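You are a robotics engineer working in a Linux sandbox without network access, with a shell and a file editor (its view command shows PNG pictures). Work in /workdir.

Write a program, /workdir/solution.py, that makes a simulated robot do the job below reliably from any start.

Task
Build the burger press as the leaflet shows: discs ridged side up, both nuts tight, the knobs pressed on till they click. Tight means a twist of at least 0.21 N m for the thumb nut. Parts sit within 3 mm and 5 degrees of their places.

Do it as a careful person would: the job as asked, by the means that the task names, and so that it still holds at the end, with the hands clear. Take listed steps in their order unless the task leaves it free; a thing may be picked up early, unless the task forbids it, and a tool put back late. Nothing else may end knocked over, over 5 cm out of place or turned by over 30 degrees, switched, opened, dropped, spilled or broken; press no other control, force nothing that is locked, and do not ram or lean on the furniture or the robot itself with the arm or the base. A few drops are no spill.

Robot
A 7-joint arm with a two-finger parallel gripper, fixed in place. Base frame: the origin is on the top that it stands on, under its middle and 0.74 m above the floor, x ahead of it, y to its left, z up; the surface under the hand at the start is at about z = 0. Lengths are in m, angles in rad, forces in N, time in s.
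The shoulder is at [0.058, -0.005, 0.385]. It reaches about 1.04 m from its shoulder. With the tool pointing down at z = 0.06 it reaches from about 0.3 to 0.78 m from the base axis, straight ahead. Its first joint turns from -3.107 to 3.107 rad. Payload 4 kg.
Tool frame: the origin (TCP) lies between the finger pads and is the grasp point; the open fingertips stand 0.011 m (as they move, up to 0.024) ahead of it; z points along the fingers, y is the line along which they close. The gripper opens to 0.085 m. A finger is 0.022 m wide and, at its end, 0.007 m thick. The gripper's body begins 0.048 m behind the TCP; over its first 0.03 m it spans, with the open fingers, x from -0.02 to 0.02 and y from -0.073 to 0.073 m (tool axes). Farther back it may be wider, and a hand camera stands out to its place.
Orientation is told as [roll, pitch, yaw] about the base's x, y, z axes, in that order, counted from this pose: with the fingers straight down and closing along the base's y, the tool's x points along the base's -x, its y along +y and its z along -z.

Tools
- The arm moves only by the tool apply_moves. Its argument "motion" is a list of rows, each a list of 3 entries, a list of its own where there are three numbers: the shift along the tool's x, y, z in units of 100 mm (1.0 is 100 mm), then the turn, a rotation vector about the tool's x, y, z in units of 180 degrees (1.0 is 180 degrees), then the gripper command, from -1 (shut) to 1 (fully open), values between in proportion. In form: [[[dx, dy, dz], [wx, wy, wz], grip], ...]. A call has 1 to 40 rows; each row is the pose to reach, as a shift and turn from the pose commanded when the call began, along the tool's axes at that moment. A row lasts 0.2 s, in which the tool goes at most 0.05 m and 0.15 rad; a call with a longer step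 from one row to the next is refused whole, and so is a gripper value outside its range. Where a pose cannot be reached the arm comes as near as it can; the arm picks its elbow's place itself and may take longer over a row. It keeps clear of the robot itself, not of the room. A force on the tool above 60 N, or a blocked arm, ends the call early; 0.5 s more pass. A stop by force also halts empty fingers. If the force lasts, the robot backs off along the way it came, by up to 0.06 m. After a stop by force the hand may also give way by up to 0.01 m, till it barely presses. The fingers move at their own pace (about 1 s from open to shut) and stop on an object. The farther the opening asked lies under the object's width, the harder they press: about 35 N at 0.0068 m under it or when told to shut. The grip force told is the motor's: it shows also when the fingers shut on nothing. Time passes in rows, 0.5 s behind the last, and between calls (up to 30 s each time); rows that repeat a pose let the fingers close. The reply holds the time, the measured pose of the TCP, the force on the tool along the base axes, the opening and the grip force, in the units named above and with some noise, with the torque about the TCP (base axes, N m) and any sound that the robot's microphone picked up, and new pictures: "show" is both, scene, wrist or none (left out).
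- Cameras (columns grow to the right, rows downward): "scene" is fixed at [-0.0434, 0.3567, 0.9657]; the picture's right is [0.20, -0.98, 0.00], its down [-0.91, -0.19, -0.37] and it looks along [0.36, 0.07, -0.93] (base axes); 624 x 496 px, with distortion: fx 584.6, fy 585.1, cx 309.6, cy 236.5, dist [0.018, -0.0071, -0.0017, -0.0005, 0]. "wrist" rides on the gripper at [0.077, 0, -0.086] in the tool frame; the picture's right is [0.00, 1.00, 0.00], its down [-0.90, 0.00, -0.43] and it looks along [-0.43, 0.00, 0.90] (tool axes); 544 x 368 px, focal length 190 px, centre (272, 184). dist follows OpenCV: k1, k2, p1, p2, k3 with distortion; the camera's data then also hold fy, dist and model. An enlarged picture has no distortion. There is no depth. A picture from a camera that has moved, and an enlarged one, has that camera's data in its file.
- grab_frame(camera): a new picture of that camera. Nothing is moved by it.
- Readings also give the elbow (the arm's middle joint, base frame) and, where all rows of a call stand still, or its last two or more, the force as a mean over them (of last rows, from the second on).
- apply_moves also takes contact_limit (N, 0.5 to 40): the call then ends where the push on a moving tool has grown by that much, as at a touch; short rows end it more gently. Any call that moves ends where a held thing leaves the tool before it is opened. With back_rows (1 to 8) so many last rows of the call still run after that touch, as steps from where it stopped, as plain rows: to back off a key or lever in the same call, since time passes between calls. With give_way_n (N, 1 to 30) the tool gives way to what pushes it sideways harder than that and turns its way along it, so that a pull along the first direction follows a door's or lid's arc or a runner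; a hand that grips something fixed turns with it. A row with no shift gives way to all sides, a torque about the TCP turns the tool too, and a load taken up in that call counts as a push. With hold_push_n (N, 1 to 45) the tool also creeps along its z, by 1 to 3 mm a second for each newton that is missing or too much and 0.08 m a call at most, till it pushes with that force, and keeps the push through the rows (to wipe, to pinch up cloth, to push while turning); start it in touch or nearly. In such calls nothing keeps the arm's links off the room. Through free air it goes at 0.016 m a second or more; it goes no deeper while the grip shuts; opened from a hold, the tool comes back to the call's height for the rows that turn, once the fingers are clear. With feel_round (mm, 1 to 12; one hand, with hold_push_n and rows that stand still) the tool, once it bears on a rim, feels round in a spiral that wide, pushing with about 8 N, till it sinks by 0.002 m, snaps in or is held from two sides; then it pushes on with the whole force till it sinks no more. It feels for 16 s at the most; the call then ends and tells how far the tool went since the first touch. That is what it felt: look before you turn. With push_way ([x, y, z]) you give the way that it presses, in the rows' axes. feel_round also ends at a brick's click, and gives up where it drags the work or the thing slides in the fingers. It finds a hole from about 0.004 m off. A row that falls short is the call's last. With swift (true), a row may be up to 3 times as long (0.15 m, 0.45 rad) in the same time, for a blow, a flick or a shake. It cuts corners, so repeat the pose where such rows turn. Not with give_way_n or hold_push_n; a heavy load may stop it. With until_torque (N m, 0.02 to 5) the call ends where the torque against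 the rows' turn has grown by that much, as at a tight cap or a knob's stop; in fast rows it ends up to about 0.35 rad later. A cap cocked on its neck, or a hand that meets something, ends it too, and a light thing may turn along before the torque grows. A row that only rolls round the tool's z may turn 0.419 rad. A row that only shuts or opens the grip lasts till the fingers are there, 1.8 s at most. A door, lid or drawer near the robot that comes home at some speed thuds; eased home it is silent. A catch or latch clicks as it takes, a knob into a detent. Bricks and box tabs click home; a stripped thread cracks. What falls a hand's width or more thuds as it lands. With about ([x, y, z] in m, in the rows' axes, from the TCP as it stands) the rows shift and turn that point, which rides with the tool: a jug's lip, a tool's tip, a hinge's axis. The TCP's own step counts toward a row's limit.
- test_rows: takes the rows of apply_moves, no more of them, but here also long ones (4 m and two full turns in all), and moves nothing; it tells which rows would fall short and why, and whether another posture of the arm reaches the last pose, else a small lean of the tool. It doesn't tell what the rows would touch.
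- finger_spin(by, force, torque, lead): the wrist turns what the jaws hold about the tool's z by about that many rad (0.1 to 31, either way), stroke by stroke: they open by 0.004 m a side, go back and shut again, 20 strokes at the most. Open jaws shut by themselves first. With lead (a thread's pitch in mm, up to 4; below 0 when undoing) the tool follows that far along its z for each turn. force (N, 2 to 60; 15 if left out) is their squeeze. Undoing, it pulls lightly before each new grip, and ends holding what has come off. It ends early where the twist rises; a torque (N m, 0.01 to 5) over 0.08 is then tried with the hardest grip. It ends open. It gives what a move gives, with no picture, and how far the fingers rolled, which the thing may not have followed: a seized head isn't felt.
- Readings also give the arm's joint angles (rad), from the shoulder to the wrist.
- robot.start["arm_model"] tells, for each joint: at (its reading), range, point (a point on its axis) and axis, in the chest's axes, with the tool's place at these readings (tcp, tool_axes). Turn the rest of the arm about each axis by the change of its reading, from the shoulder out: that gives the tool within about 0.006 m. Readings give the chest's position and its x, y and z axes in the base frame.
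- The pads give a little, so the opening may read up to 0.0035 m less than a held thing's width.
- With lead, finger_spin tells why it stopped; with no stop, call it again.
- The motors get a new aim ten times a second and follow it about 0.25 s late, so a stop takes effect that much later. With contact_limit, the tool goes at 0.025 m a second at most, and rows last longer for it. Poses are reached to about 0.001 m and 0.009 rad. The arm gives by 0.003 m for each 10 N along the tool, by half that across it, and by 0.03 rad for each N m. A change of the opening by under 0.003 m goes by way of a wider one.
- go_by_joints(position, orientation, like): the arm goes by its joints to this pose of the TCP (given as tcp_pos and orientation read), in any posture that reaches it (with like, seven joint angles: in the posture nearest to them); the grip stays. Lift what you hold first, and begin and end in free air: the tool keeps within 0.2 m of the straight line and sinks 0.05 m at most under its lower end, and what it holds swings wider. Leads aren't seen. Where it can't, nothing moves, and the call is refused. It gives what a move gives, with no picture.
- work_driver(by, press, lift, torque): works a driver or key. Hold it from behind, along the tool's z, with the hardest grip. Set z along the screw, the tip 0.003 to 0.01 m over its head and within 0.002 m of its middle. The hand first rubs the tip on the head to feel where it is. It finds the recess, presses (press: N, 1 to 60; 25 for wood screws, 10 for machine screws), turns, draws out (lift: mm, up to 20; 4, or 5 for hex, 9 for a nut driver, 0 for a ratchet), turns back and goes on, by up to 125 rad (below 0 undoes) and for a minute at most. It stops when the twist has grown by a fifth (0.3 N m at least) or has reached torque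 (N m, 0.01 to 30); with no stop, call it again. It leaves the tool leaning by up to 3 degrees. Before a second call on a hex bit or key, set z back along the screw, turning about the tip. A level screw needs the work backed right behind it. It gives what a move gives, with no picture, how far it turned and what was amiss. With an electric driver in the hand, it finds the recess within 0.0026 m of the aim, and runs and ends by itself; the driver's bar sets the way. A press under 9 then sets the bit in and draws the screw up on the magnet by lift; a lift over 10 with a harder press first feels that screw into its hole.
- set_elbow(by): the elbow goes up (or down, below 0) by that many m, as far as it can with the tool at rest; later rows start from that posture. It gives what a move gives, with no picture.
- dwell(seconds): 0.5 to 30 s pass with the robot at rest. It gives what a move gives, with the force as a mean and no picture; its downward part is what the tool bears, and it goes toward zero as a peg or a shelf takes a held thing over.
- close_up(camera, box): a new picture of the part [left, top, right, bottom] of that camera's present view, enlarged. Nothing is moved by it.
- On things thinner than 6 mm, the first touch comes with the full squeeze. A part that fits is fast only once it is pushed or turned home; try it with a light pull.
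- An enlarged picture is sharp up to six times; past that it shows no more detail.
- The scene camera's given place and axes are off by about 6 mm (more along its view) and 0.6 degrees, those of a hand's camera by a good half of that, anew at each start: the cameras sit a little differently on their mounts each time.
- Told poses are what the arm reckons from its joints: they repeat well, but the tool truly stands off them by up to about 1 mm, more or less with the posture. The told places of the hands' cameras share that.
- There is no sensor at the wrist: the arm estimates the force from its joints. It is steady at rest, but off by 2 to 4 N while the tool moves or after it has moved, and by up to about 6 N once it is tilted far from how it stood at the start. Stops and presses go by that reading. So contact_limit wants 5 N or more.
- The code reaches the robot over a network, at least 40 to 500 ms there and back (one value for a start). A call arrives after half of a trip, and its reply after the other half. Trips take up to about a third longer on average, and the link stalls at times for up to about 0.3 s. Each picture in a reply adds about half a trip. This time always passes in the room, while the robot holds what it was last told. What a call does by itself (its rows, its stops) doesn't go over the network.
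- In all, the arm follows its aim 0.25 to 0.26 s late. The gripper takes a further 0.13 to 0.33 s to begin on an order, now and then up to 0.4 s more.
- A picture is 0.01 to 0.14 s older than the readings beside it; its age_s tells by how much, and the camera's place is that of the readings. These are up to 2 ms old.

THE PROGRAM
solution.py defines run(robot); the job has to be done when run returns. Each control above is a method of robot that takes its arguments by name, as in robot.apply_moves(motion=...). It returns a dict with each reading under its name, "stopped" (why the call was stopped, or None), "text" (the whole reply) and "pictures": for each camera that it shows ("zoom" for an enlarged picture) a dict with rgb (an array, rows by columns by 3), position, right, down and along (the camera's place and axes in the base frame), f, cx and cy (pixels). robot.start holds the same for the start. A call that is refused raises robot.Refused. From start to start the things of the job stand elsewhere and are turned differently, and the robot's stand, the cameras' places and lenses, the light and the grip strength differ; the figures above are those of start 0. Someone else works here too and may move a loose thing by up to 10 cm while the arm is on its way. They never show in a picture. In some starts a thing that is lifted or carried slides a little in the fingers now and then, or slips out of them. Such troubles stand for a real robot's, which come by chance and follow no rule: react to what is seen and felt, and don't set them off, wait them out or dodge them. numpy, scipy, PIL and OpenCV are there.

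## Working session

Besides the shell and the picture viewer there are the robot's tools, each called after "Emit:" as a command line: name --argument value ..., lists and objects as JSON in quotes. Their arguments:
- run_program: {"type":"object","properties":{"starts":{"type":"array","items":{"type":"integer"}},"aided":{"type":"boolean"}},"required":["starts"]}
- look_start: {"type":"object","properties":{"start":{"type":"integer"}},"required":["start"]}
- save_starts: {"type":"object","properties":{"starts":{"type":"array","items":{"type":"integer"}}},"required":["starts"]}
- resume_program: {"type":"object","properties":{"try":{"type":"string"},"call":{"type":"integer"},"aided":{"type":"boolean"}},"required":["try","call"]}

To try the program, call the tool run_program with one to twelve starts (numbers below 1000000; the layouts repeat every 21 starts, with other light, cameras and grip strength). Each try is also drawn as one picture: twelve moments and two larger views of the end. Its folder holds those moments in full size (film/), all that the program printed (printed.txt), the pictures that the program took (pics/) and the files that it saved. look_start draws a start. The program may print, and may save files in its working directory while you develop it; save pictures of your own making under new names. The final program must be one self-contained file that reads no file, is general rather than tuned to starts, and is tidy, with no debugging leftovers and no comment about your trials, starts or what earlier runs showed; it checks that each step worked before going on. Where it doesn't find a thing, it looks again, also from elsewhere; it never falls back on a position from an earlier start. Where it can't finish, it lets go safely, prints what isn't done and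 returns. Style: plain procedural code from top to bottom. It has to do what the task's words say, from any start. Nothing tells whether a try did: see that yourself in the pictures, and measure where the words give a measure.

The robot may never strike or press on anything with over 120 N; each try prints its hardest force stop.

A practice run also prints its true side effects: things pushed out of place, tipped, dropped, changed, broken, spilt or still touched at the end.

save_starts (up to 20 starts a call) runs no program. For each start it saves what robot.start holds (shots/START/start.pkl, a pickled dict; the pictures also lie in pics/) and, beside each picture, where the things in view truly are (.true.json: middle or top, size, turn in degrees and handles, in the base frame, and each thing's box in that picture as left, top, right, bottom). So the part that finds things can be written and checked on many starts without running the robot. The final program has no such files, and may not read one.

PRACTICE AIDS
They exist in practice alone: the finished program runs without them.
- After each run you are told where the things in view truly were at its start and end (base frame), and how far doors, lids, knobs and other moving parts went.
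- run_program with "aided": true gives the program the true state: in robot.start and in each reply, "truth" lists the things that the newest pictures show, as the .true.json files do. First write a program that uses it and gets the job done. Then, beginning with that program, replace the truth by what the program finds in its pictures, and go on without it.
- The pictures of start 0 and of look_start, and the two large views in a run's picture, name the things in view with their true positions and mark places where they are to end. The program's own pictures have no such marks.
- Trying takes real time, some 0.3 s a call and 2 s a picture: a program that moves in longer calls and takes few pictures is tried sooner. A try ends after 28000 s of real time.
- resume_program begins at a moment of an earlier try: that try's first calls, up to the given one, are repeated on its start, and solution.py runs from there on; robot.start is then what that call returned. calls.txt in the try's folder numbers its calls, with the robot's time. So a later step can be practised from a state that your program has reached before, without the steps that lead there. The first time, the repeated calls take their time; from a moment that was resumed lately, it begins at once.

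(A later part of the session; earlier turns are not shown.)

Emit:
run_program --starts '[100,101,102,103,104,105,106,107,108,109,110]'

```text
start 100: the program ran to its end; ended at 1031 s after 623 calls; force stops 0; side effects: none; picture: runs/033_start100/film.png
truly, at the start (base frame, m): press base middle [0.394, 0.036, 0.051], turned -143.0 degrees; ridged disc middle [0.497, -0.038, 0.006], turned -131.0 degrees; mould ring middle [0.569, 0.027, 0.018], turned 129.0 degrees; press punch middle [0.72, 0.187, 0.058], turned -35.0 degrees; ridged disc middle [0.436, -0.091, 0.006], turned -104.0 degrees; mould ring middle [0.355, 0.188, 0.018], turned 47.0 degrees; press punch middle [0.607, 0.198, 0.058], turned 103.0 degrees; spacer sleeve middle [0.347, -0.097, 0.01], turned 116.0 degrees; press bridge middle [0.258, -0.355, 0.014], turned -135.0 degrees; punch knob middle [0.231, 0.077, 0.015], turned -120.0 degrees; thumb nut middle [0.329, 0.123, 0.009], turned 53.0 degrees; punch knob middle [0.235, -0.093, 0.023], turned -85.0 degrees; mould board middle [0.623, 0.203, 0.004], turned -139.0 degrees; press leaflet middle [0.627, -0.16, 0.133], turned -135.0 degrees
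truly, at the end (base frame, m): press base middle [0.394, 0.036, 0.051], turned -143.0 degrees; mould ring middle [0.362, 0.012, 0.038], turned 162.0 degrees; press punch middle [0.427, 0.06, 0.082], turned -11.0 degrees; spacer sleeve middle [0.475, 0.096, 0.044], turned -19.0 degrees; mould ring middle [0.428, 0.06, 0.038], turned 55.0 degrees; press punch middle [0.361, 0.012, 0.082], turned 119.0 degrees; spacer sleeve middle [0.314, -0.023, 0.044], turned -165.0 degrees; press bridge middle [0.394, 0.036, 0.074], turned 37.0 degrees; thumb nut middle [0.475, 0.096, 0.089], turned -91.0 degrees; punch knob middle [0.361, 0.012, 0.135], turned -109.0 degrees; thumb nut middle [0.314, -0.023, 0.089], turned 45.0 degrees; punch knob middle [0.427, 0.06, 0.135], turned -87.0 degrees; press leaflet middle [0.627, -0.16, 0.133], turned -135.0 degrees; mould board middle [0.623, 0.203, 0.004], turned -139.0 degrees; press parts board middle [0.224, -0.196, 0.009], turned -135.0 degrees
A nut is tight at 0.40 N m.
A nut is tight at 0.25 N m.
The burger press is built.

start 101: the program ran to its end; ended at 1042 s after 609 calls; force stops 0; side effects: none; picture: runs/033_start101/film.png
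truly, at the start (base frame, m): press base middle [0.403, 0.17, 0.051], turned 98.0 degrees; ridged disc middle [0.029, 0.291, 0.013], turned -139.0 degrees; mould ring middle [0.156, 0.325, 0.026], turned -133.0 degrees; press punch middle [0.04, 0.402, 0.058], turned 160.0 degrees; spacer sleeve middle [0.504, 0.23, 0.01], turned 85.0 degrees; ridged disc middle [0.249, 0.295, 0.01], turned 172.0 degrees; mould ring middle [0.271, 0.383, 0.018], turned 108.0 degrees; press punch middle [0.363, 0.384, 0.05], turned -51.0 degrees; spacer sleeve middle [0.714, 0.185, 0.032], turned 10.0 degrees; press bridge middle [0.71, 0.361, 0.014], turned 88.0 degrees; thumb nut middle [0.644, 0.446, 0.009], turned 48.0 degrees; punch knob middle [0.677, 0.123, 0.015], turned 173.0 degrees; thumb nut middle [0.55, 0.162, 0.013], turned 2.0 degrees; punch knob middle [0.789, 0.316, 0.023], turned 126.0 degrees; press leaflet middle [0.389, 0.562, 0.133], turned 0.0 degrees; mould board middle [0.13, 0.302, 0.004], turned 0.0 degrees
truly, at the end (base frame, m): press base middle [0.403, 0.17, 0.051], turned 98.0 degrees; mould ring middle [0.409, 0.129, 0.038], turned -110.0 degrees; press punch middle [0.397, 0.21, 0.082], turned 171.0 degrees; mould ring middle [0.398, 0.21, 0.038], turned 141.0 degrees; press punch middle [0.409, 0.129, 0.082], turned -7.0 degrees; press bridge middle [0.402, 0.171, 0.074], turned 98.0 degrees; thumb nut middle [0.389, 0.269, 0.089], turned 60.0 degrees; punch knob middle [0.409, 0.129, 0.135], turned -107.0 degrees; thumb nut middle [0.417, 0.071, 0.089], turned 27.0 degrees; punch knob middle [0.397, 0.21, 0.135], turned -105.0 degrees; press leaflet middle [0.389, 0.562, 0.133], turned 0.0 degrees; mould board middle [0.13, 0.302, 0.004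], turned 0.0 degrees; press parts board middle [0.68, 0.297, 0.009], turned 0.0 degrees
A nut is tight at 0.35 N m.
A nut is tight at 0.34 N m.
A knob slipped out of the fingers.
The burger press is built.

start 102: the program ran to its end; ended at 363 s after 260 calls; force stops 0; side effects: none; picture: runs/033_start102/film.png
truly, at the start (base frame, m): press base middle [0.316, 0.076, 0.051], turned -53.0 degrees; ridged disc middle [0.586, 0.286, 0.014], turned -135.0 degrees; mould ring middle [0.672, 0.261, 0.026], turned 145.0 degrees; press punch middle [0.725, 0.15, 0.058], turned -82.0 degrees; spacer sleeve middle [0.088, -0.232, 0.032], turned -139.0 degrees; ridged disc middle [0.615, 0.105, 0.014], turned -22.0 degrees; mould ring middle [0.347, 0.3, 0.018], turned -57.0 degrees; press punch middle [0.541, 0.029, 0.05], turned -85.0 degrees; spacer sleeve middle [0.408, -0.069, 0.024], turned 135.0 degrees; press bridge middle [0.28, -0.317, 0.021], turned 24.0 degrees; thumb nut middle [0.181, -0.099, 0.017], turned -85.0 degrees; thumb nut middle [0.394, -0.135, 0.009], turned 35.0 degrees; punch knob middle [0.139, -0.277, 0.023], turned 77.0 degrees; press parts board middle [0.224, -0.196, 0.009], turned -135.0 degrees; press leaflet middle [0.627, -0.16, 0.133], turned -135.0 degrees
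truly, at the end (base frame, m): press base middle [0.316, 0.076, 0.051], turned -53.0 degrees; ridged disc middle [0.586, 0.286, 0.014], turned -135.0 degrees; mould ring middle [0.672, 0.261, 0.026], turned 145.0 degrees; press punch middle [0.725, 0.15, 0.058], turned -82.0 degrees; spacer sleeve middle [0.088, -0.232, 0.032], turned -139.0 degrees; ridged disc middle [0.34, 0.044, 0.026], turned -80.0 degrees; mould ring middle [0.347, 0.3, 0.018], turned -57.0 degrees; press punch middle [0.541, 0.029, 0.05], turned -85.0 degrees; spacer sleeve middle [0.408, -0.069, 0.024], turned 135.0 degrees; press bridge middle [0.28, -0.317, 0.021], turned 24.0 degrees; thumb nut middle [0.181, -0.099, 0.017], turned -85.0 degrees; thumb nut middle [0.394, -0.135, 0.009], turned 35.0 degrees; punch knob middle [0.139, -0.277, 0.023], turned 77.0 degrees; press leaflet middle [0.627, -0.16, 0.133], turned -135.0 degrees
Not done: disc, ring, ring, punch, punch, sleeve, sleeve, bridge, nut, nut, knob, knob

start 103: the program ran to its end; ended at 1064 s after 581 calls; force stops 0; side effects: none; picture: runs/033_start103/film.png
truly, at the start (base frame, m): press base middle [0.384, 0.175, 0.051], turned -44.0 degrees; ridged disc middle [0.656, 0.356, 0.014], turned -135.0 degrees; mould ring middle [0.6, 0.125, 0.018], turned -22.0 degrees; press punch middle [0.762, 0.351, 0.054], turned 73.0 degrees; spacer sleeve middle [0.553, 0.063, 0.024], turned -104.0 degrees; ridged disc middle [0.591, 0.291, 0.014], turned -135.0 degrees; mould ring middle [0.703, 0.233, 0.026], turned 55.0 degrees; press punch middle [0.847, 0.272, 0.054], turned 38.0 degrees; spacer sleeve middle [0.127, -0.204, 0.024], turned 70.0 degrees; press bridge middle [0.358, -0.189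, 0.024], turned -135.0 degrees; thumb nut middle [0.515, -0.27, 0.009], turned -126.0 degrees; punch knob middle [0.511, -0.029, 0.015], turned -158.0 degrees; thumb nut middle [0.461, -0.075, 0.009], turned -32.0 degrees; punch knob middle [0.435, -0.302, 0.015], turned 13.0 degrees; press leaflet middle [0.698, -0.09, 0.133], turned -135.0 degrees; press parts board middle [0.295, -0.125, 0.009], turned -135.0 degrees
truly, at the end (base frame, m): press base middle [0.384, 0.175, 0.051], turned -44.0 degrees; mould ring middle [0.354, 0.204, 0.038], turned -73.0 degrees; press punch middle [0.355, 0.204, 0.082], turned -121.0 degrees; mould ring middle [0.414, 0.147, 0.038], turned -3.0 degrees; press punch middle [0.414, 0.147, 0.082], turned -34.0 degrees; press bridge middle [0.384, 0.175, 0.074], turned 136.0 degrees; thumb nut middle [0.312, 0.245, 0.089], turned -173.0 degrees; punch knob middle [0.414, 0.147, 0.135], turned 162.0 degrees; thumb nut middle [0.456, 0.105, 0.089], turned -131.0 degrees; punch knob middle [0.355, 0.204, 0.135], turned 5.0 degrees; press parts board middle [0.295, -0.125, 0.009], turned -135.0 degrees; mould board middle [0.687, 0.26, 0.004], turned -135.0 degrees
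A punch slipped out of the fingers.
A nut is tight at 0.42 N m.
A nut is tight at 0.22 N m.
The burger press is built.

start 104: the program ran to its end; ended at 1343 s after 1000 calls; force stops 0; side effects: none; picture: runs/033_start104/film.png
truly, at the start (base frame, m): press base middle [0.378, -0.031, 0.051], turned -45.0 degrees; ridged disc middle [0.412, 0.094, 0.006], turned 110.0 degrees; mould ring middle [0.19, 0.228, 0.026], turned -57.0 degrees; press punch middle [0.25, 0.341, 0.058], turned -154.0 degrees; spacer sleeve middle [0.446, -0.357, 0.024], turned -167.0 degrees; ridged disc middle [0.245, 0.077, 0.014], turned -34.0 degrees; mould ring middle [0.335, 0.202, 0.026], turned 161.0 degrees; press punch middle [0.218, -0.031, 0.05], turned -128.0 degrees; spacer sleeve middle [0.504, -0.001, 0.024], turned -168.0 degrees; press bridge middle [0.772, -0.256, 0.017], turned -32.0 degrees; thumb nut middle [0.682, -0.362, 0.009], turned 39.0 degrees; punch knob middle [0.561, -0.234, 0.023], turned -26.0 degrees; thumb nut middle [0.609, -0.144, 0.017], turned 100.0 degrees; punch knob middle [0.715, -0.319, 0.015], turned -148.0 degrees; pump stand middle [0.387, 0.422, 0.05], turned -45.0 degrees; press leaflet middle [0.636, 0.148, 0.133], turned -44.0 degrees
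truly, at the end (base frame, m): press base middle [0.378, -0.031, 0.051], turned -45.0 degrees; ridged disc middle [0.349, -0.001, 0.026], turned 53.0 degrees; mould ring middle [0.408, -0.059, 0.038], turned -161.0 degrees; press punch middle [0.321, -0.184, 0.05], turned -151.0 degrees; spacer sleeve middle [0.446, -0.357, 0.024], turned -167.0 degrees; ridged disc middle [0.408, -0.059, 0.026], turned -49.0 degrees; mould ring middle [0.397, 0.286, 0.03], turned 138.0 degrees; press punch middle [0.218, -0.031, 0.05], turned -128.0 degrees; spacer sleeve middle [0.504, -0.001, 0.024], turned -168.0 degrees; press bridge middle [0.772, -0.256, 0.017], turned -32.0 degrees; thumb nut middle [0.682, -0.362, 0.009], turned 39.0 degrees; punch knob middle [0.561, -0.234, 0.023], turned -26.0 degrees; thumb nut middle [0.609, -0.144, 0.017], turned 100.0 degrees; punch knob middle [0.715, -0.319, 0.015], turned -148.0 degrees; mould board middle [0.235, 0.192, 0.004], turned -45.0 degrees; press leaflet middle [0.636, 0.148, 0.133], turned -44.0 degrees
A ring slipped out of the fingers.
Not done: ring, punch, punch, sleeve, sleeve, bridge, nut, nut, knob, knob

start 105: the program ran to its end; ended at 1125 s after 610 calls; force stops 0; side effects: none; picture: runs/033_start105/film.png
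truly, at the start (base frame, m): press base middle [0.252, 0.51, 0.051], turned -90.0 degrees; ridged disc middle [0.129, 0.633, 0.006], turned -141.0 degrees; mould ring middle [0.373, 0.524, 0.018], turned -67.0 degrees; press punch middle [0.381, 0.71, 0.058], turned 179.0 degrees; spacer sleeve middle [0.302, 0.093, 0.032], turned 139.0 degrees; ridged disc middle [0.138, 0.538, 0.006], turned -7.0 degrees; mould ring middle [0.397, 0.636, 0.018], turned -10.0 degrees; press punch middle [0.317, 0.818, 0.058], turned 97.0 degrees; spacer sleeve middle [0.366, 0.448, 0.024], turned 72.0 degrees; press bridge middle [0.387, 0.22, 0.024], turned -90.0 degrees; thumb nut middle [0.239, 0.343, 0.017], turned 70.0 degrees; punch knob middle [0.54, 0.252, 0.015], turned -142.0 degrees; thumb nut middle [0.342, 0.225, 0.017], turned -179.0 degrees; punch knob middle [0.25, 0.107, 0.023], turned -134.0 degrees; press parts board middle [0.297, 0.22, 0.009], turned -90.0 degrees; press leaflet middle [0.56, 0.519, 0.133], turned -89.0 degrees
truly, at the end (base frame, m): press base middle [0.252, 0.51, 0.051], turned -90.0 degrees; mould ring middle [0.252, 0.552, 0.038], turned -37.0 degrees; press punch middle [0.252, 0.552, 0.082], turned 168.0 degrees; mould ring middle [0.251, 0.469, 0.038], turned -9.0 degrees; press punch middle [0.251, 0.469, 0.082], turned 105.0 degrees; press bridge middle [0.252, 0.51, 0.074], turned -90.0 degrees; thumb nut middle [0.252, 0.41, 0.089], turned 82.0 degrees; punch knob middle [0.251, 0.469, 0.135], turned -166.0 degrees; thumb nut middle [0.252, 0.61, 0.089], turned -156.0 degrees; punch knob middle [0.252, 0.552, 0.135], turned -46.0 degrees; mould board middle [0.302, 0.77, 0.004], turned -90.0 degrees; press leaflet middle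 [0.56, 0.519, 0.133], turned -89.0 degrees; press parts board middle [0.297, 0.22, 0.009], turned -90.0 degrees
A nut is tight at 0.30 N m.
A nut is tight at 0.25 N m.
The burger press is built.

start 106: the program ran to its end; ended at 1059 s after 618 calls; force stops 0; side effects: none; picture: runs/033_start106/film.png
truly, at the start (base frame, m): press base middle [0.449, -0.036, 0.051], turned -124.0 degrees; ridged disc middle [0.441, 0.136, 0.006], turned 15.0 degrees; mould ring middle [0.286, 0.015, 0.023], turned 175.0 degrees; press punch middle [0.24, 0.302, 0.054], turned 43.0 degrees; spacer sleeve middle [0.496, -0.347, 0.024], turned -99.0 degrees; ridged disc middle [0.222, -0.068, 0.006], turned 3.0 degrees; mould ring middle [0.303, 0.124, 0.026], turned -45.0 degrees; press punch middle [0.301, 0.244, 0.058], turned -163.0 degrees; spacer sleeve middle [0.337, -0.151, 0.024], turned -176.0 degrees; press bridge middle [0.701, -0.132, 0.021], turned -131.0 degrees; thumb nut middle [0.701, -0.313, 0.017], turned 38.0 degrees; punch knob middle [0.646, -0.385, 0.023], turned 92.0 degrees; thumb nut middle [0.748, -0.335, 0.017], turned -163.0 degrees; punch knob middle [0.419, -0.248, 0.015], turned 24.0 degrees; press parts board middle [0.671, -0.25, 0.009], turned -42.0 degrees; press leaflet middle [0.634, 0.167, 0.133], turned -45.0 degrees
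truly, at the end (base frame, m): press base middle [0.448, -0.036, 0.051], turned -124.0 degrees; mould ring middle [0.471, -0.002, 0.038], turned -78.0 degrees; press punch middle [0.471, -0.002, 0.082], turned -40.0 degrees; spacer sleeve middle [0.505, 0.047, 0.044], turned -11.0 degrees; mould ring middle [0.426, -0.071, 0.038], turned 65.0 degrees; press punch middle [0.426, -0.07, 0.082], turned -159.0 degrees; spacer sleeve middle [0.393, -0.119, 0.044], turned -140.0 degrees; press bridge middle [0.448, -0.036, 0.074], turned -123.0 degrees; thumb nut middle [0.393, -0.119, 0.089], turned 105.0 degrees; punch knob middle [0.471, -0.002, 0.135], turned -177.0 degrees; thumb nut middle [0.504, 0.047, 0.089], turned -89.0 degrees; punch knob middle [0.426, -0.07, 0.135], turned 112.0 degrees; press leaflet middle [0.634, 0.167, 0.133], turned -45.0 degrees; mould board middle [0.27, 0.157, 0.004], turned -45.0 degrees; press parts board middle [0.672, -0.25, 0.009], turned -42.0 degrees
A ring slipped out of the fingers.
A nut is tight at 0.39 N m.
A nut is tight at 0.40 N m.
The burger press is built.

start 107: the program ran to its end; ended at 1097 s after 640 calls; force stops 0; side effects: none; picture: runs/033_start107/film.png
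truly, at the start (base frame, m): press base middle [0.39, -0.033, 0.051], turned -50.0 degrees; ridged disc middle [0.468, 0.084, 0.006], turned 126.0 degrees; mould ring middle [0.272, 0.15, 0.026], turned 156.0 degrees; press punch middle [0.238, 0.302, 0.058], turned -65.0 degrees; spacer sleeve middle [0.723, -0.012, 0.024], turned 102.0 degrees; ridged disc middle [0.241, -0.051, 0.006], turned -40.0 degrees; mould ring middle [0.326, -0.163, 0.018], turned 133.0 degrees; press punch middle [0.331, 0.223, 0.058], turned -45.0 degrees; spacer sleeve middle [0.585, -0.138, 0.032], turned -144.0 degrees; press bridge middle [0.724, -0.119, 0.014], turned -130.0 degrees; thumb nut middle [0.566, -0.015, 0.009], turned -148.0 degrees; punch knob middle [0.735, -0.047, 0.015], turned 43.0 degrees; thumb nut middle [0.753, -0.281, 0.014], turned -134.0 degrees; punch knob middle [0.505, -0.421, 0.015], turned -94.0 degrees; press parts board middle [0.62, -0.2, 0.009], turned -45.0 degrees; press leaflet middle [0.585, 0.203, 0.133], turned -45.0 degrees
truly, at the end (base frame, m): press base middle [0.39, -0.033, 0.051], turned -50.0 degrees; mould ring middle [0.417, -0.065, 0.038], turned 151.0 degrees; press punch middle [0.364, -0.002, 0.082], turned -177.0 degrees; spacer sleeve middle [0.326, 0.044, 0.044], turned 106.0 degrees; mould ring middle [0.365, -0.002, 0.038], turned 112.0 degrees; press punch middle [0.416, -0.064, 0.082], turned -128.0 degrees; spacer sleeve middle [0.454, -0.11, 0.044], turned 177.0 degrees; press bridge middle [0.39, -0.033, 0.074], turned 130.0 degrees; thumb nut middle [0.454, -0.11, 0.089], turned 135.0 degrees; punch knob middle [0.364, -0.002, 0.135], turned 170.0 degrees; thumb nut middle [0.326, 0.043, 0.089], turned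 -159.0 degrees; punch knob middle [0.416, -0.064, 0.135], turned -98.0 degrees; press leaflet middle [0.585, 0.203, 0.133], turned -45.0 degrees; mould board middle [0.235, 0.192, 0.004], turned -45.0 degrees; press parts board middle [0.62, -0.2, 0.009], turned -45.0 degrees
A nut is tight at 0.40 N m.
A nut is tight at 0.43 N m.
The burger press is built.

start 108: the program ran to its end; ended at 1127 s after 565 calls; force stops 0; side effects: none; picture: runs/033_start108/film.png
truly, at the start (base frame, m): press base middle [0.284, 0.22, 0.051], turned -94.0 degrees; ridged disc middle [0.215, 0.538, 0.014], turned -98.0 degrees; mould ring middle [0.304, 0.526, 0.026], turned -98.0 degrees; press punch middle [0.423, 0.501, 0.058], turned 113.0 degrees; spacer sleeve middle [0.402, 0.273, 0.024], turned -107.0 degrees; ridged disc middle [0.135, 0.269, 0.006], turned 94.0 degrees; mould ring middle [0.177, 0.345, 0.018], turned -175.0 degrees; press punch middle [0.387, 0.341, 0.053], turned -90.0 degrees; spacer sleeve middle [0.164, 0.117, 0.024], turned -71.0 degrees; press bridge middle [0.389, -0.182, 0.021], turned -102.0 degrees; thumb nut middle [0.205, -0.268, 0.009], turned 54.0 degrees; punch knob middle [0.132, -0.069, 0.015], turned -24.0 degrees; thumb nut middle [0.179, -0.232, 0.014], turned -167.0 degrees; punch knob middle [0.405, 0.193, 0.015], turned -85.0 degrees; press leaflet middle [0.557, 0.23, 0.133], turned -90.0 degrees; press parts board middle [0.297, -0.08, 0.009], turned -90.0 degrees
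truly, at the end (base frame, m): press base middle [0.284, 0.22, 0.051], turned -94.0 degrees; mould ring middle [0.281, 0.178, 0.038], turned -71.0 degrees; press punch middle [0.281, 0.178, 0.082], turned 164.0 degrees; spacer sleeve middle [0.29, 0.32, 0.044], turned -54.0 degrees; mould ring middle [0.287, 0.261, 0.038], turned -177.0 degrees; press punch middle [0.287, 0.262, 0.082], turned -81.0 degrees; spacer sleeve middle [0.278, 0.12, 0.044], turned 139.0 degrees; press bridge middle [0.284, 0.22, 0.074], turned 87.0 degrees; thumb nut middle [0.277, 0.12, 0.089], turned 173.0 degrees; punch knob middle [0.287, 0.262, 0.135], turned 113.0 degrees; thumb nut middle [0.29, 0.32, 0.089], turned -135.0 degrees; punch knob middle [0.281, 0.178, 0.135], turned -34.0 degrees; press leaflet middle [0.557, 0.23, 0.133], turned -90.0 degrees; mould board middle [0.298, 0.48, 0.004], turned -98.0 degrees
A sleeve slipped out of the fingers.
A nut is tight at 0.37 N m.
A nut slipped out of the fingers.
A nut is tight at 0.28 N m.
The burger press is built.

start 109: the program ran to its end; ended at 952 s after 560 calls; force stops 0; side effects: none; picture: runs/033_start109/film.png
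truly, at the start (base frame, m): press base middle [0.34, 0.252, 0.051], turned 0.0 degrees; ridged disc middle [0.257, 0.143, 0.006], turned -125.0 degrees; mould ring middle [0.232, 0.366, 0.018], turned 7.0 degrees; press punch middle [0.316, 0.38, 0.05], turned -1.0 degrees; spacer sleeve middle [0.495, 0.324, 0.032], turned -38.0 degrees; ridged disc middle [0.125, 0.287, 0.014], turned -25.0 degrees; mould ring middle [0.137, 0.405, 0.026], turned 128.0 degrees; press punch middle [0.045, 0.321, 0.058], turned -95.0 degrees; spacer sleeve middle [0.452, 0.138, 0.024], turned -91.0 degrees; press bridge middle [0.673, 0.345, 0.02], turned 173.0 degrees; thumb nut middle [0.79, 0.14, 0.009], turned 3.0 degrees; punch knob middle [0.651, 0.172, 0.023], turned 81.0 degrees; thumb nut middle [0.589, 0.518, 0.009], turned 130.0 degrees; punch knob middle [0.39, 0.415, 0.015], turned -1.0 degrees; press leaflet middle [0.32, 0.557, 0.133], turned 0.0 degrees; press parts board middle [0.611, 0.299, 0.009], turned -1.0 degrees
truly, at the end (base frame, m): press base middle [0.34, 0.252, 0.051], turned 0.0 degrees; mould ring middle [0.382, 0.251, 0.038], turned -50.0 degrees; press punch middle [0.299, 0.252, 0.082], turned -57.0 degrees; spacer sleeve middle [0.44, 0.252, 0.044], turned -68.0 degrees; mould ring middle [0.299, 0.252, 0.038], turned 46.0 degrees; press punch middle [0.382, 0.251, 0.082], turned 165.0 degrees; press bridge middle [0.34, 0.252, 0.074], turned -180.0 degrees; thumb nut middle [0.24, 0.252, 0.089], turned -34.0 degrees; punch knob middle [0.382, 0.251, 0.135], turned 63.0 degrees; thumb nut middle [0.44, 0.252, 0.089], turned 113.0 degrees; punch knob middle [0.299, 0.252, 0.135], turned -51.0 degrees; press leaflet middle [0.32, 0.557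, 0.133], turned 0.0 degrees; press parts board middle [0.611, 0.3, 0.009], turned -1.0 degrees; mould board middle [0.08, 0.302, 0.004], turned 0.0 degrees
A bridge slipped out of the fingers.
A nut is tight at 0.36 N m.
A nut is tight at 0.32 N m.
The burger press is built.

start 110: the program ran to its end; ended at 988 s after 608 calls; force stops 0; side effects: none; picture: runs/033_start110/film.png
truly, at the start (base frame, m): press base middle [0.386, 0.274, 0.051], turned 88.0 degrees; ridged disc middle [0.284, 0.384, 0.006], turned -90.0 degrees; mould ring middle [0.163, 0.406, 0.026], turned -109.0 degrees; press punch middle [0.045, 0.414, 0.058], turned 178.0 degrees; spacer sleeve middle [0.56, 0.278, 0.032], turned 13.0 degrees; ridged disc middle [0.041, 0.292, 0.014], turned 111.0 degrees; mould ring middle [0.243, 0.198, 0.018], turned 102.0 degrees; press punch middle [0.241, 0.294, 0.05], turned 82.0 degrees; spacer sleeve middle [0.369, 0.43, 0.024], turned 17.0 degrees; press bridge middle [0.613, 0.263, 0.014], turned 86.0 degrees; thumb nut middle [0.77, 0.149, 0.014], turned 31.0 degrees; punch knob middle [0.477, 0.286, 0.015], turned -34.0 degrees; thumb nut middle [0.399, 0.079, 0.009], turned 27.0 degrees; punch knob middle [0.478, 0.399, 0.015], turned 151.0 degrees; press parts board middle [0.63, 0.297, 0.009], turned 0.0 degrees; press leaflet middle [0.327, 0.561, 0.133], turned 0.0 degrees
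truly, at the end (base frame, m): press base middle [0.386, 0.274, 0.051], turned 88.0 degrees; mould ring middle [0.388, 0.316, 0.038], turned -102.0 degrees; press punch middle [0.387, 0.316, 0.082], turned 173.0 degrees; spacer sleeve middle [0.384, 0.174, 0.044], turned 79.0 degrees; mould ring middle [0.385, 0.234, 0.038], turned -174.0 degrees; press punch middle [0.386, 0.234, 0.082], turned 114.0 degrees; spacer sleeve middle [0.389, 0.373, 0.044], turned 36.0 degrees; press bridge middle [0.386, 0.274, 0.074], turned 88.0 degrees; thumb nut middle [0.389, 0.374, 0.089], turned 46.0 degrees; punch knob middle [0.386, 0.234, 0.135], turned 38.0 degrees; thumb nut middle [0.383, 0.174, 0.089], turned 76.0 degrees; punch knob middle [0.387, 0.316, 0.135], turned -134.0 degrees; press leaflet middle [0.327, 0.561, 0.133], turned 0.0 degrees; press parts board middle [0.63, 0.297, 0.009], turned 0.0 degrees; mould board middle [0.091, 0.298, 0.004], turned 0.0 degrees
A nut is tight at 0.39 N m.
A nut is tight at 0.53 N m.
The burger press is built.
```

```bash
cd /workdir; cp solution.py good033.py; ls runs/033_start102; ls runs/033_start102/pics | wc -l; cut -c1-110 runs/033_start102/calls.txt | awk 'NR<=5 || NR>40' | awk '{print $1,$2,$3,$4,$5}' | tr '\n' ';' | cut -c1-6000
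```

```text
calls.txt
film
film.png
pics
printed.txt
solution.py
342
1 0.2 s test_rows ;2 1.8 s apply_moves ;3 2.3 s test_rows ;4 7.1 s apply_moves ;5 7.6 s close_up ;41 45.0 s close_up ;42 45.7 s close_up ;43 46.4 s test_rows ;44 50.2 s apply_moves ;45 50.6 s close_up ;46 51.3 s close_up ;47 52.0 s test_rows ;48 55.6 s apply_moves ;49 56.1 s close_up ;50 56.8 s close_up ;51 57.5 s test_rows ;52 60.9 s apply_moves ;53 61.3 s close_up ;54 62.0 s close_up ;55 95.1 s set_elbow ;56 95.6 s test_rows ;57 100.6 s apply_moves ;58 101.1 s close_up ;59 101.8 s close_up ;60 102.4 s close_up ;61 103.1 s close_up ;62 103.8 s close_up ;63 104.5 s close_up ;64 107.6 s test_rows ;65 109.9 s apply_moves ;66 110.4 s close_up ;67 111.1 s close_up ;68 111.8 s close_up ;69 112.5 s close_up ;70 113.2 s close_up ;71 113.9 s close_up ;72 117.5 s test_rows ;73 119.9 s apply_moves ;74 120.3 s close_up ;75 121.0 s close_up ;76 121.7 s close_up ;77 122.4 s close_up ;78 123.1 s close_up ;79 123.7 s close_up ;80 128.1 s test_rows ;81 130.2 s apply_moves ;82 130.7 s close_up ;83 131.4 s close_up ;84 132.1 s close_up ;85 132.8 s close_up ;86 133.4 s close_up ;87 134.1 s close_up ;88 137.2 s test_rows ;89 140.3 s apply_moves ;90 140.8 s close_up ;91 141.5 s close_up ;92 142.2 s close_up ;93 142.8 s close_up ;94 143.6 s close_up ;95 144.2 s close_up ;96 147.2 s test_rows ;97 150.0 s apply_moves ;98 150.5 s close_up ;99 151.2 s close_up ;100 151.9 s close_up ;101 152.6 s close_up ;102 153.2 s close_up ;103 153.9 s close_up ;104 156.8 s test_rows ;105 159.3 s apply_moves ;106 159.8 s close_up ;107 160.5 s close_up ;108 161.2 s close_up ;109 161.8 s close_up ;110 162.5 s close_up ;111 163.2 s close_up ;112 166.2 s test_rows ;113 168.9 s apply_moves ;114 169.4 s close_up ;115 170.1 s close_up ;116 170.8 s close_up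 ;117 171.5 s close_up ;118 172.2 s close_up ;119 172.8 s close_up ;120 175.4 s test_rows ;121 179.5 s apply_moves ;122 180.0 s close_up ;123 180.7 s close_up ;124 181.4 s close_up ;125 182.1 s close_up ;126 182.8 s close_up ;127 183.5 s close_up ;128 185.3 s test_rows ;129 189.0 s apply_moves ;130 189.4 s close_up ;131 190.2 s test_rows ;132 192.6 s apply_moves ;133 193.0 s close_up ;134 193.8 s close_up ;135 195.1 s close_up ;136 195.9 s test_rows ;137 198.2 s apply_moves ;138 198.6 s close_up ;139 200.4 s close_up ;140 201.8 s close_up ;141 203.2 s test_rows ;142 205.3 s apply_moves ;143 205.8 s close_up ;144 207.6 s close_up ;145 209.3 s test_rows ;146 211.4 s apply_moves ;147 211.9 s close_up ;148 213.7 s close_up ;149 215.3 s test_rows ;150 218.0 s apply_moves ;151 218.4 s close_up ;152 220.2 s close_up ;153 222.2 s close_up ;154 223.0 s test_rows ;155 225.1 s apply_moves ;156 225.6 s close_up ;157 226.8 s close_up ;158 228.5 s close_up ;159 230.0 s test_rows ;160 232.9 s apply_moves ;161 233.3 s close_up ;162 236.1 s apply_moves ;163 236.6 s test_rows ;164 238.7 s apply_moves ;165 239.2 s close_up ;166 240.6 s apply_moves ;167 242.2 s apply_moves ;168 244.4 s apply_moves ;169 247.2 s apply_moves ;170 247.6 s close_up ;171 248.4 s test_rows ;172 253.3 s apply_moves ;173 253.7 s close_up ;174 254.5 s close_up ;175 257.1 s apply_moves ;176 257.6 s close_up ;177 259.8 s apply_moves ;178 260.2 s close_up ;179 261.7 s apply_moves ;180 262.2 s close_up ;181 263.6 s apply_moves ;182 264.1 s close_up ;183 266.4 s apply_moves ;184 268.4 s apply_moves ;185 270.1 s apply_moves ;186 270.6 s close_up ;187 271.3 s test_rows ;188 274.5 s apply_moves ;189 275.0 s close_up ;190 275.7 s close_up ;191 276.4 s close_up ;192 277.1 s close_up ;193 277.8 s close_up ;194 278.5 s close_up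 ;195 281.1 s test_rows ;196 283.4 s apply_moves ;197 283.9 s close_up ;198 284.6 s close_up ;199 285.2 s close_up ;200 286.0 s close_up ;201 286.7 s close_up ;202 287.4 s close_up ;203 290.7 s test_rows ;204 293.2 s apply_moves ;205 293.7 s close_up ;206 294.4 s close_up ;207 295.0 s close_up ;208 295.7 s close_up ;209 296.4 s close_up ;210 297.1 s close_up ;211 301.0 s test_rows ;212 303.9 s apply_moves ;213 304.4 s close_up ;214 305.1 s close_up ;215 305.8 s close_up ;216 306.5 s close_up ;217 307.2 s close_up ;218 307.9 s close_up ;219 310.9 s test_rows ;220 313.9 s apply_moves ;221 314.4 s close_up ;222 315.1 s close_up ;223 315.8 s close_up ;224 316.5 s close_up ;225 317.1 s close_up ;226 317.8 s close_up ;227 320.9 s test_rows ;228 323.6 s apply_moves ;229 324.1 s close_up ;230 324.9 s close_up ;231 325.6 s close_up ;232 326.2 s close_up ;233 326.9 s close_up ;234 327.6 s close_up ;235 331.0 s test_rows ;236 334.1 s apply_moves ;237 334.6 s close_up ;238 335.3 s close_up ;239 335.9 s close_up ;240 336.6 s close_up ;241 337.3 s close_up ;242 338.0 s close_up ;243 340.8 s test_rows ;244 344.1 s apply_moves ;245 344.6 s close_up ;246 345.3 s close_up ;247 346.0 s close_up ;248 346.7 s close_up ;249 347.4 s close_up ;250 348.1 s close_up ;251 350.8 s test_rows ;252 355.5 s apply_moves ;253 355.9 s close_up ;254 356.6 s close_up ;255 357.3 s close_up ;256 358.0 s close_up ;257 358.7 s close_up ;258 359.4 s close_up ;259 361.1 s test_rows ;260 363.1 s apply_moves ;
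```

View /workdir/runs/033_start102/film.png

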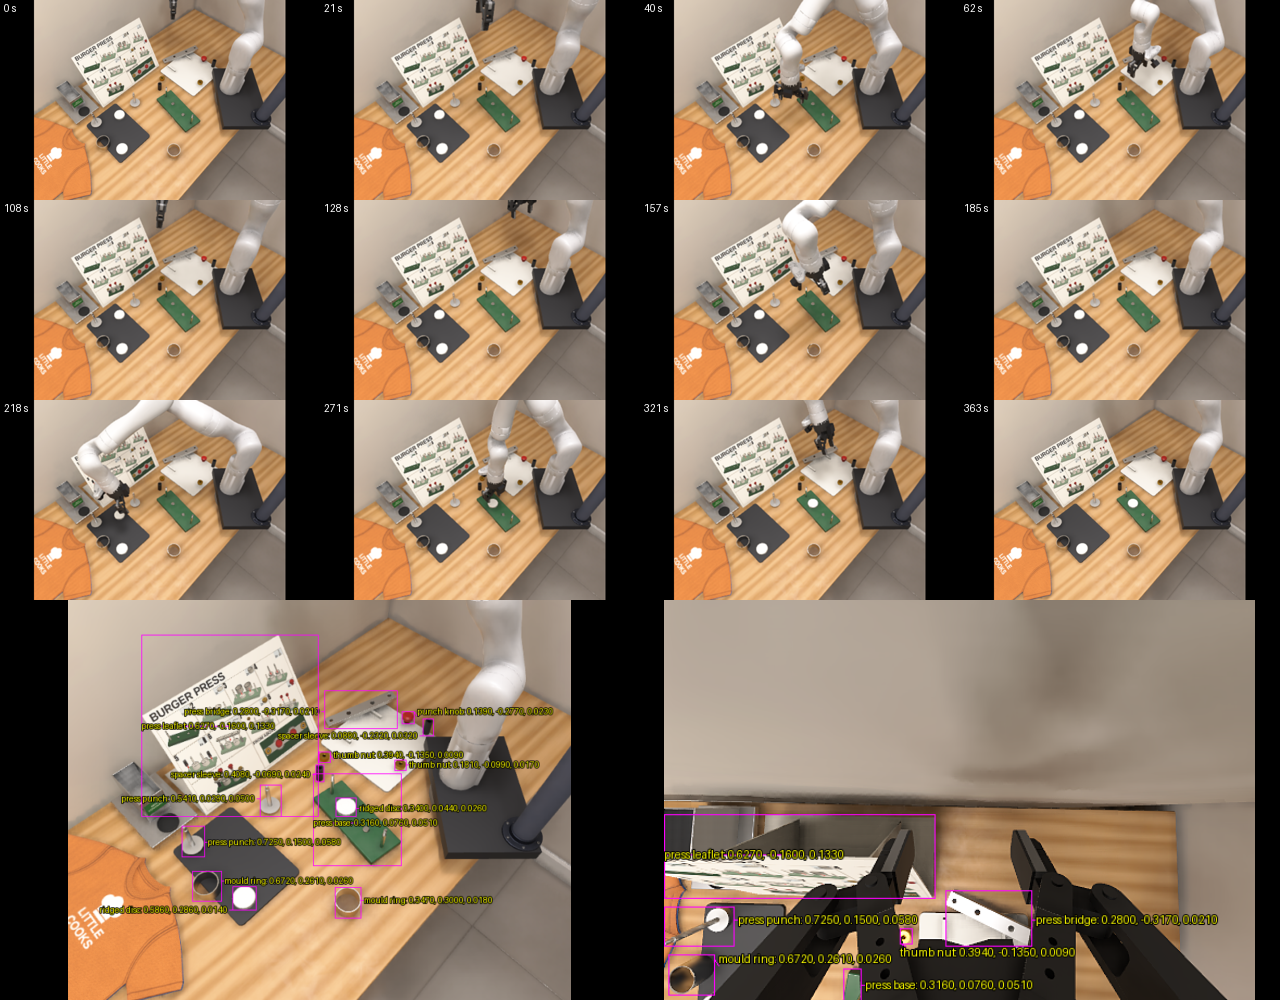

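View /workdir/runs/033_start104/film.png

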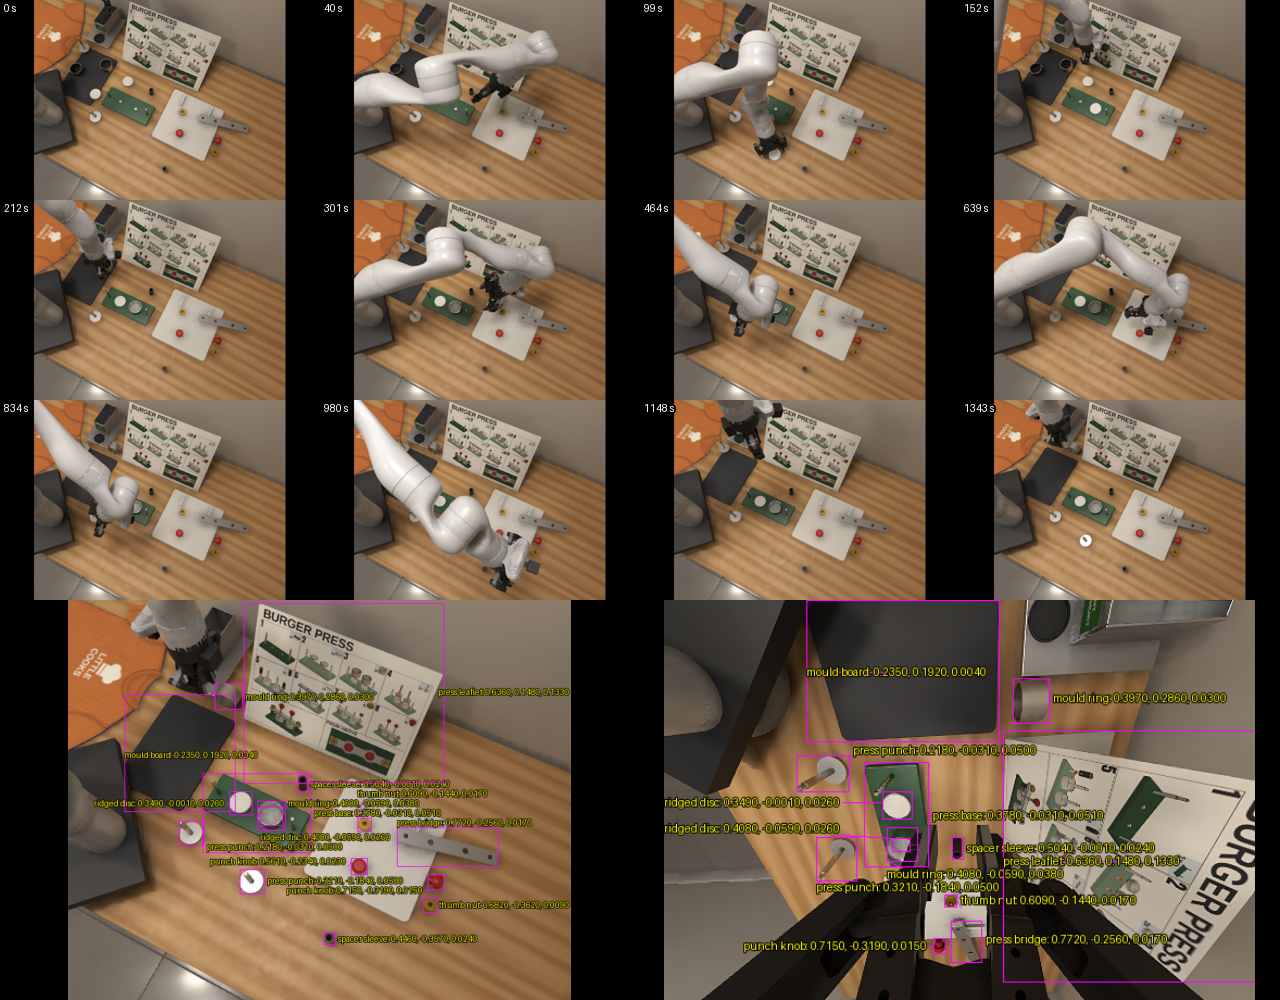

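```bash
cd /workdir && cat x/dbg.py | head -150; ls x; ls runs/033_start102/pics | head -8; cat runs/033_start102/pics/$(ls runs/033_start102/pics | grep json | sed -n 4p); head -12 runs/033_start102/calls.txt | cut -c1-200
```

```text
import pickle, time
LOG=open('log.txt','w')
def log(*a):
    with np.printoptions(precision=4,suppress=True,linewidth=250): print(*a,file=LOG,flush=True)
class Spy:
    def __init__(s,r): s.r=r; s.start=r.start; s.Refused=r.Refused; s.n=0; s.truth={}; s.pics=0
    def __getattr__(s,name):
        def call(**kw):
            s.n+=1
            try: r=getattr(s.r,name)(**kw)
            except s.Refused as e: log(f'[{s.n}]',name,'REFUSED',e); raise
            o={k:v for k,v in kw.items() if k!='motion'}
            if 'truth' in r: s.last=r['truth']
            for t in r.get('truth',[]) if r['pictures'] else []: s.truth[(t['name'],tuple(t['centre']))]=t
            if 'tcp_pos' in r:
                extra=[l for l in r['text'].split('\n') if not l.startswith(('time_s','tcp_pos','orient','contact_f','wrist_t','width','grasp_f','joint','elbow','chest','mean force'))]
                log(f'[{s.n}]',name[:6],len(kw.get('motion',[])),o or '',f"t={r['time_s']} p={r['tcp_pos']} o={r['orientation']} F={r['contact_force']} T={r['wrist_torque']} w={r['width']} g={r['grasp_force']} q={np.round(r['joint angles'],1).tolist()}".replace(', ',','),*extra)
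            elif name=='test_rows':
                if 'every' not in r['text']: log(f'[{s.n}] test',r['text'][-200:])
            return r
        return call
VIEWS=[]
_wv=wrist_view
def wrist_view(p):
    v=_wv(p); v['id']=len(VIEWS); VIEWS.append(1)
    cv2.imwrite(f"w{v['id']:03d}.png",v['rgb'][:,:,::-1])
    pickle.dump(dict({k:x for k,x in v.items() if k not in('rgb','levels')},fix=state['camera_fix'],call=state['robot'].n,truth=state['robot'].__dict__.get('last')),open(f"w{v['id']:03d}.pkl",'wb'))
    return v
def brief(r):
    if isinstance(r,np.ndarray) and r.shape==(4,4): return f'<{np.round(r[:3,3]*1e3,1).tolist()} z{np.round(r[:3,2],3).tolist()}>'.replace(', ',',')
    if isinstance(r,dict): return r['kind']+brief(r['pose'])+(f" s{r['score']:.2f}" if 'score' in r else '') if 'kind' in r else f"v{r.get('id')}"
    if isinstance(r,(list,tuple)): return '('+' '.join(brief(x) for x in r[:3])+(f' ..{len(r)}' if len(r)>3 else '')+')'
    if isinstance(r,(float,np.floating)): return f'{r:.4g}'
    if isinstance(r,np.ndarray): return str(np.round(r,4).tolist()) if r.size<7 else f'arr{r.shape}'
    return str(r)
def trace(name,after=None):
    f=globals().get(name)
    if f is None: return
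    def g(*a,**k):
        t0=time.process_time(); r=f(*a,**k)
        log('#',name,*[brief(x) for x in a],'->',brief(r),after() if after else '',f'cpu {time.process_time()-t0:.1f}',f'v{len(VIEWS)-1}'); return r
    globals()[name]=g
_fit=fit; QUIET=[0]
def fit(kind,pose,views,*a,**k):
    r=_fit(kind,pose,views,*a,**k)
    import sys
    who=sys._getframe(1).f_code.co_name
    if who not in('fitted','fit_camera','<listcomp>','find_leaflet','find_box','look_in_hand'): log('   fit',who,kind,brief(views),brief(r),'moved',np.round((r-pose)[:3,3]*1e3,1),edge_scores(kind,r,views))
    elif who=='look_in_hand': QUIET.append(round(float(likeness(kind,r,views)),2))
    return r
for n in 'survey search inspect spot_again plan_grasps pick_up put_down let_go go_over sight_seat line_up map_room find_box sits_on find_base_again screw_on spin_down draw_up press_on fit_part fetch work_in unwind make_room lift_clear drag_clear'.split(): trace(n)
trace('fit_camera',lambda:(np.round(state['camera_fix'][:3,3]*1e3,1),np.round(turn_vector(state['camera_fix'])*1e3,1),brief(state['base'])))
trace('look_in_hand',lambda:(brief(state['held']),QUIET[-6:]))
trace('add_things',lambda:'\n   '.join(brief(t) for t in state['things']))
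def checkpoint(tag):
    pickle.dump({k:v for k,v in state.items() if k not in('robot','reply','lookouts')},open(f"state_{state['robot'].n}.pkl",'wb')); log('CHECKPOINT',tag,state['robot'].n)

_fetch=fetch
def fetch(kind):
    checkpoint(kind); return _fetch(kind)
_run=run
def run(robot):
    robot=Spy(robot)
    if 'SAVED' in globals():
        state.update(SAVED,robot=robot,heard='',doubts=[],lookouts=cycle(LOOKOUTS)); note(robot.start); build(); finish()
    else: _run(robot)
cache
dbg.py
drop.py
e1.py
e10.py
e2.py
e3.py
e4.py
e5.py
e6.py
e7.py
e8.py
e9.py
ed1.py
ed2.py
ed3.py
ed4.py
ed5.py
ed6.py
ed7.py
ends.py
ev.sh
io0.py
kin0.py
lib0.py
lint.py
none.py
nutyaw.py
off.py
proof.py
show.py
story.sh
sub.py
swivel.py
t1.py
t16.py
t17.py
t31.py
t37.py
t_bare.py
t_cal.py
t_cal2.py
t_drops.py
t_f2.py
t_feat.py
t_flip.py
t_init.py
t_like.py
t_lying.py
t_parts.py
t_plan.py
t_prof.py
t_room.py
t_spot.py
track.py
unw.py
000_scene.json
000_scene.png
000_wrist.json
000_wrist.png
006_zoom.json
006_zoom.png
007_zoom.json
007_zoom.png
{"position": [0.3362, -0.2899, 0.6651], "right": [-0.7265, -0.6871, 0.0007], "down": [-0.6793, 0.7183, 0.1505], "along": [-0.104, 0.1089, -0.9886], "f": 564.4, "cx": 273.5, "cy": 546.1, "age_s": 0.028}1 0.2 s test_rows
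2 1.8 s apply_moves
3 2.3 s test_rows
4 7.1 s apply_moves
5 7.6 s close_up
6 8.3 s close_up
7 8.9 s close_up
8 9.6 s close_up
9 10.3 s close_up
10 11.0 s close_up
11 11.8 s test_rows
12 14.1 s apply_moves
```

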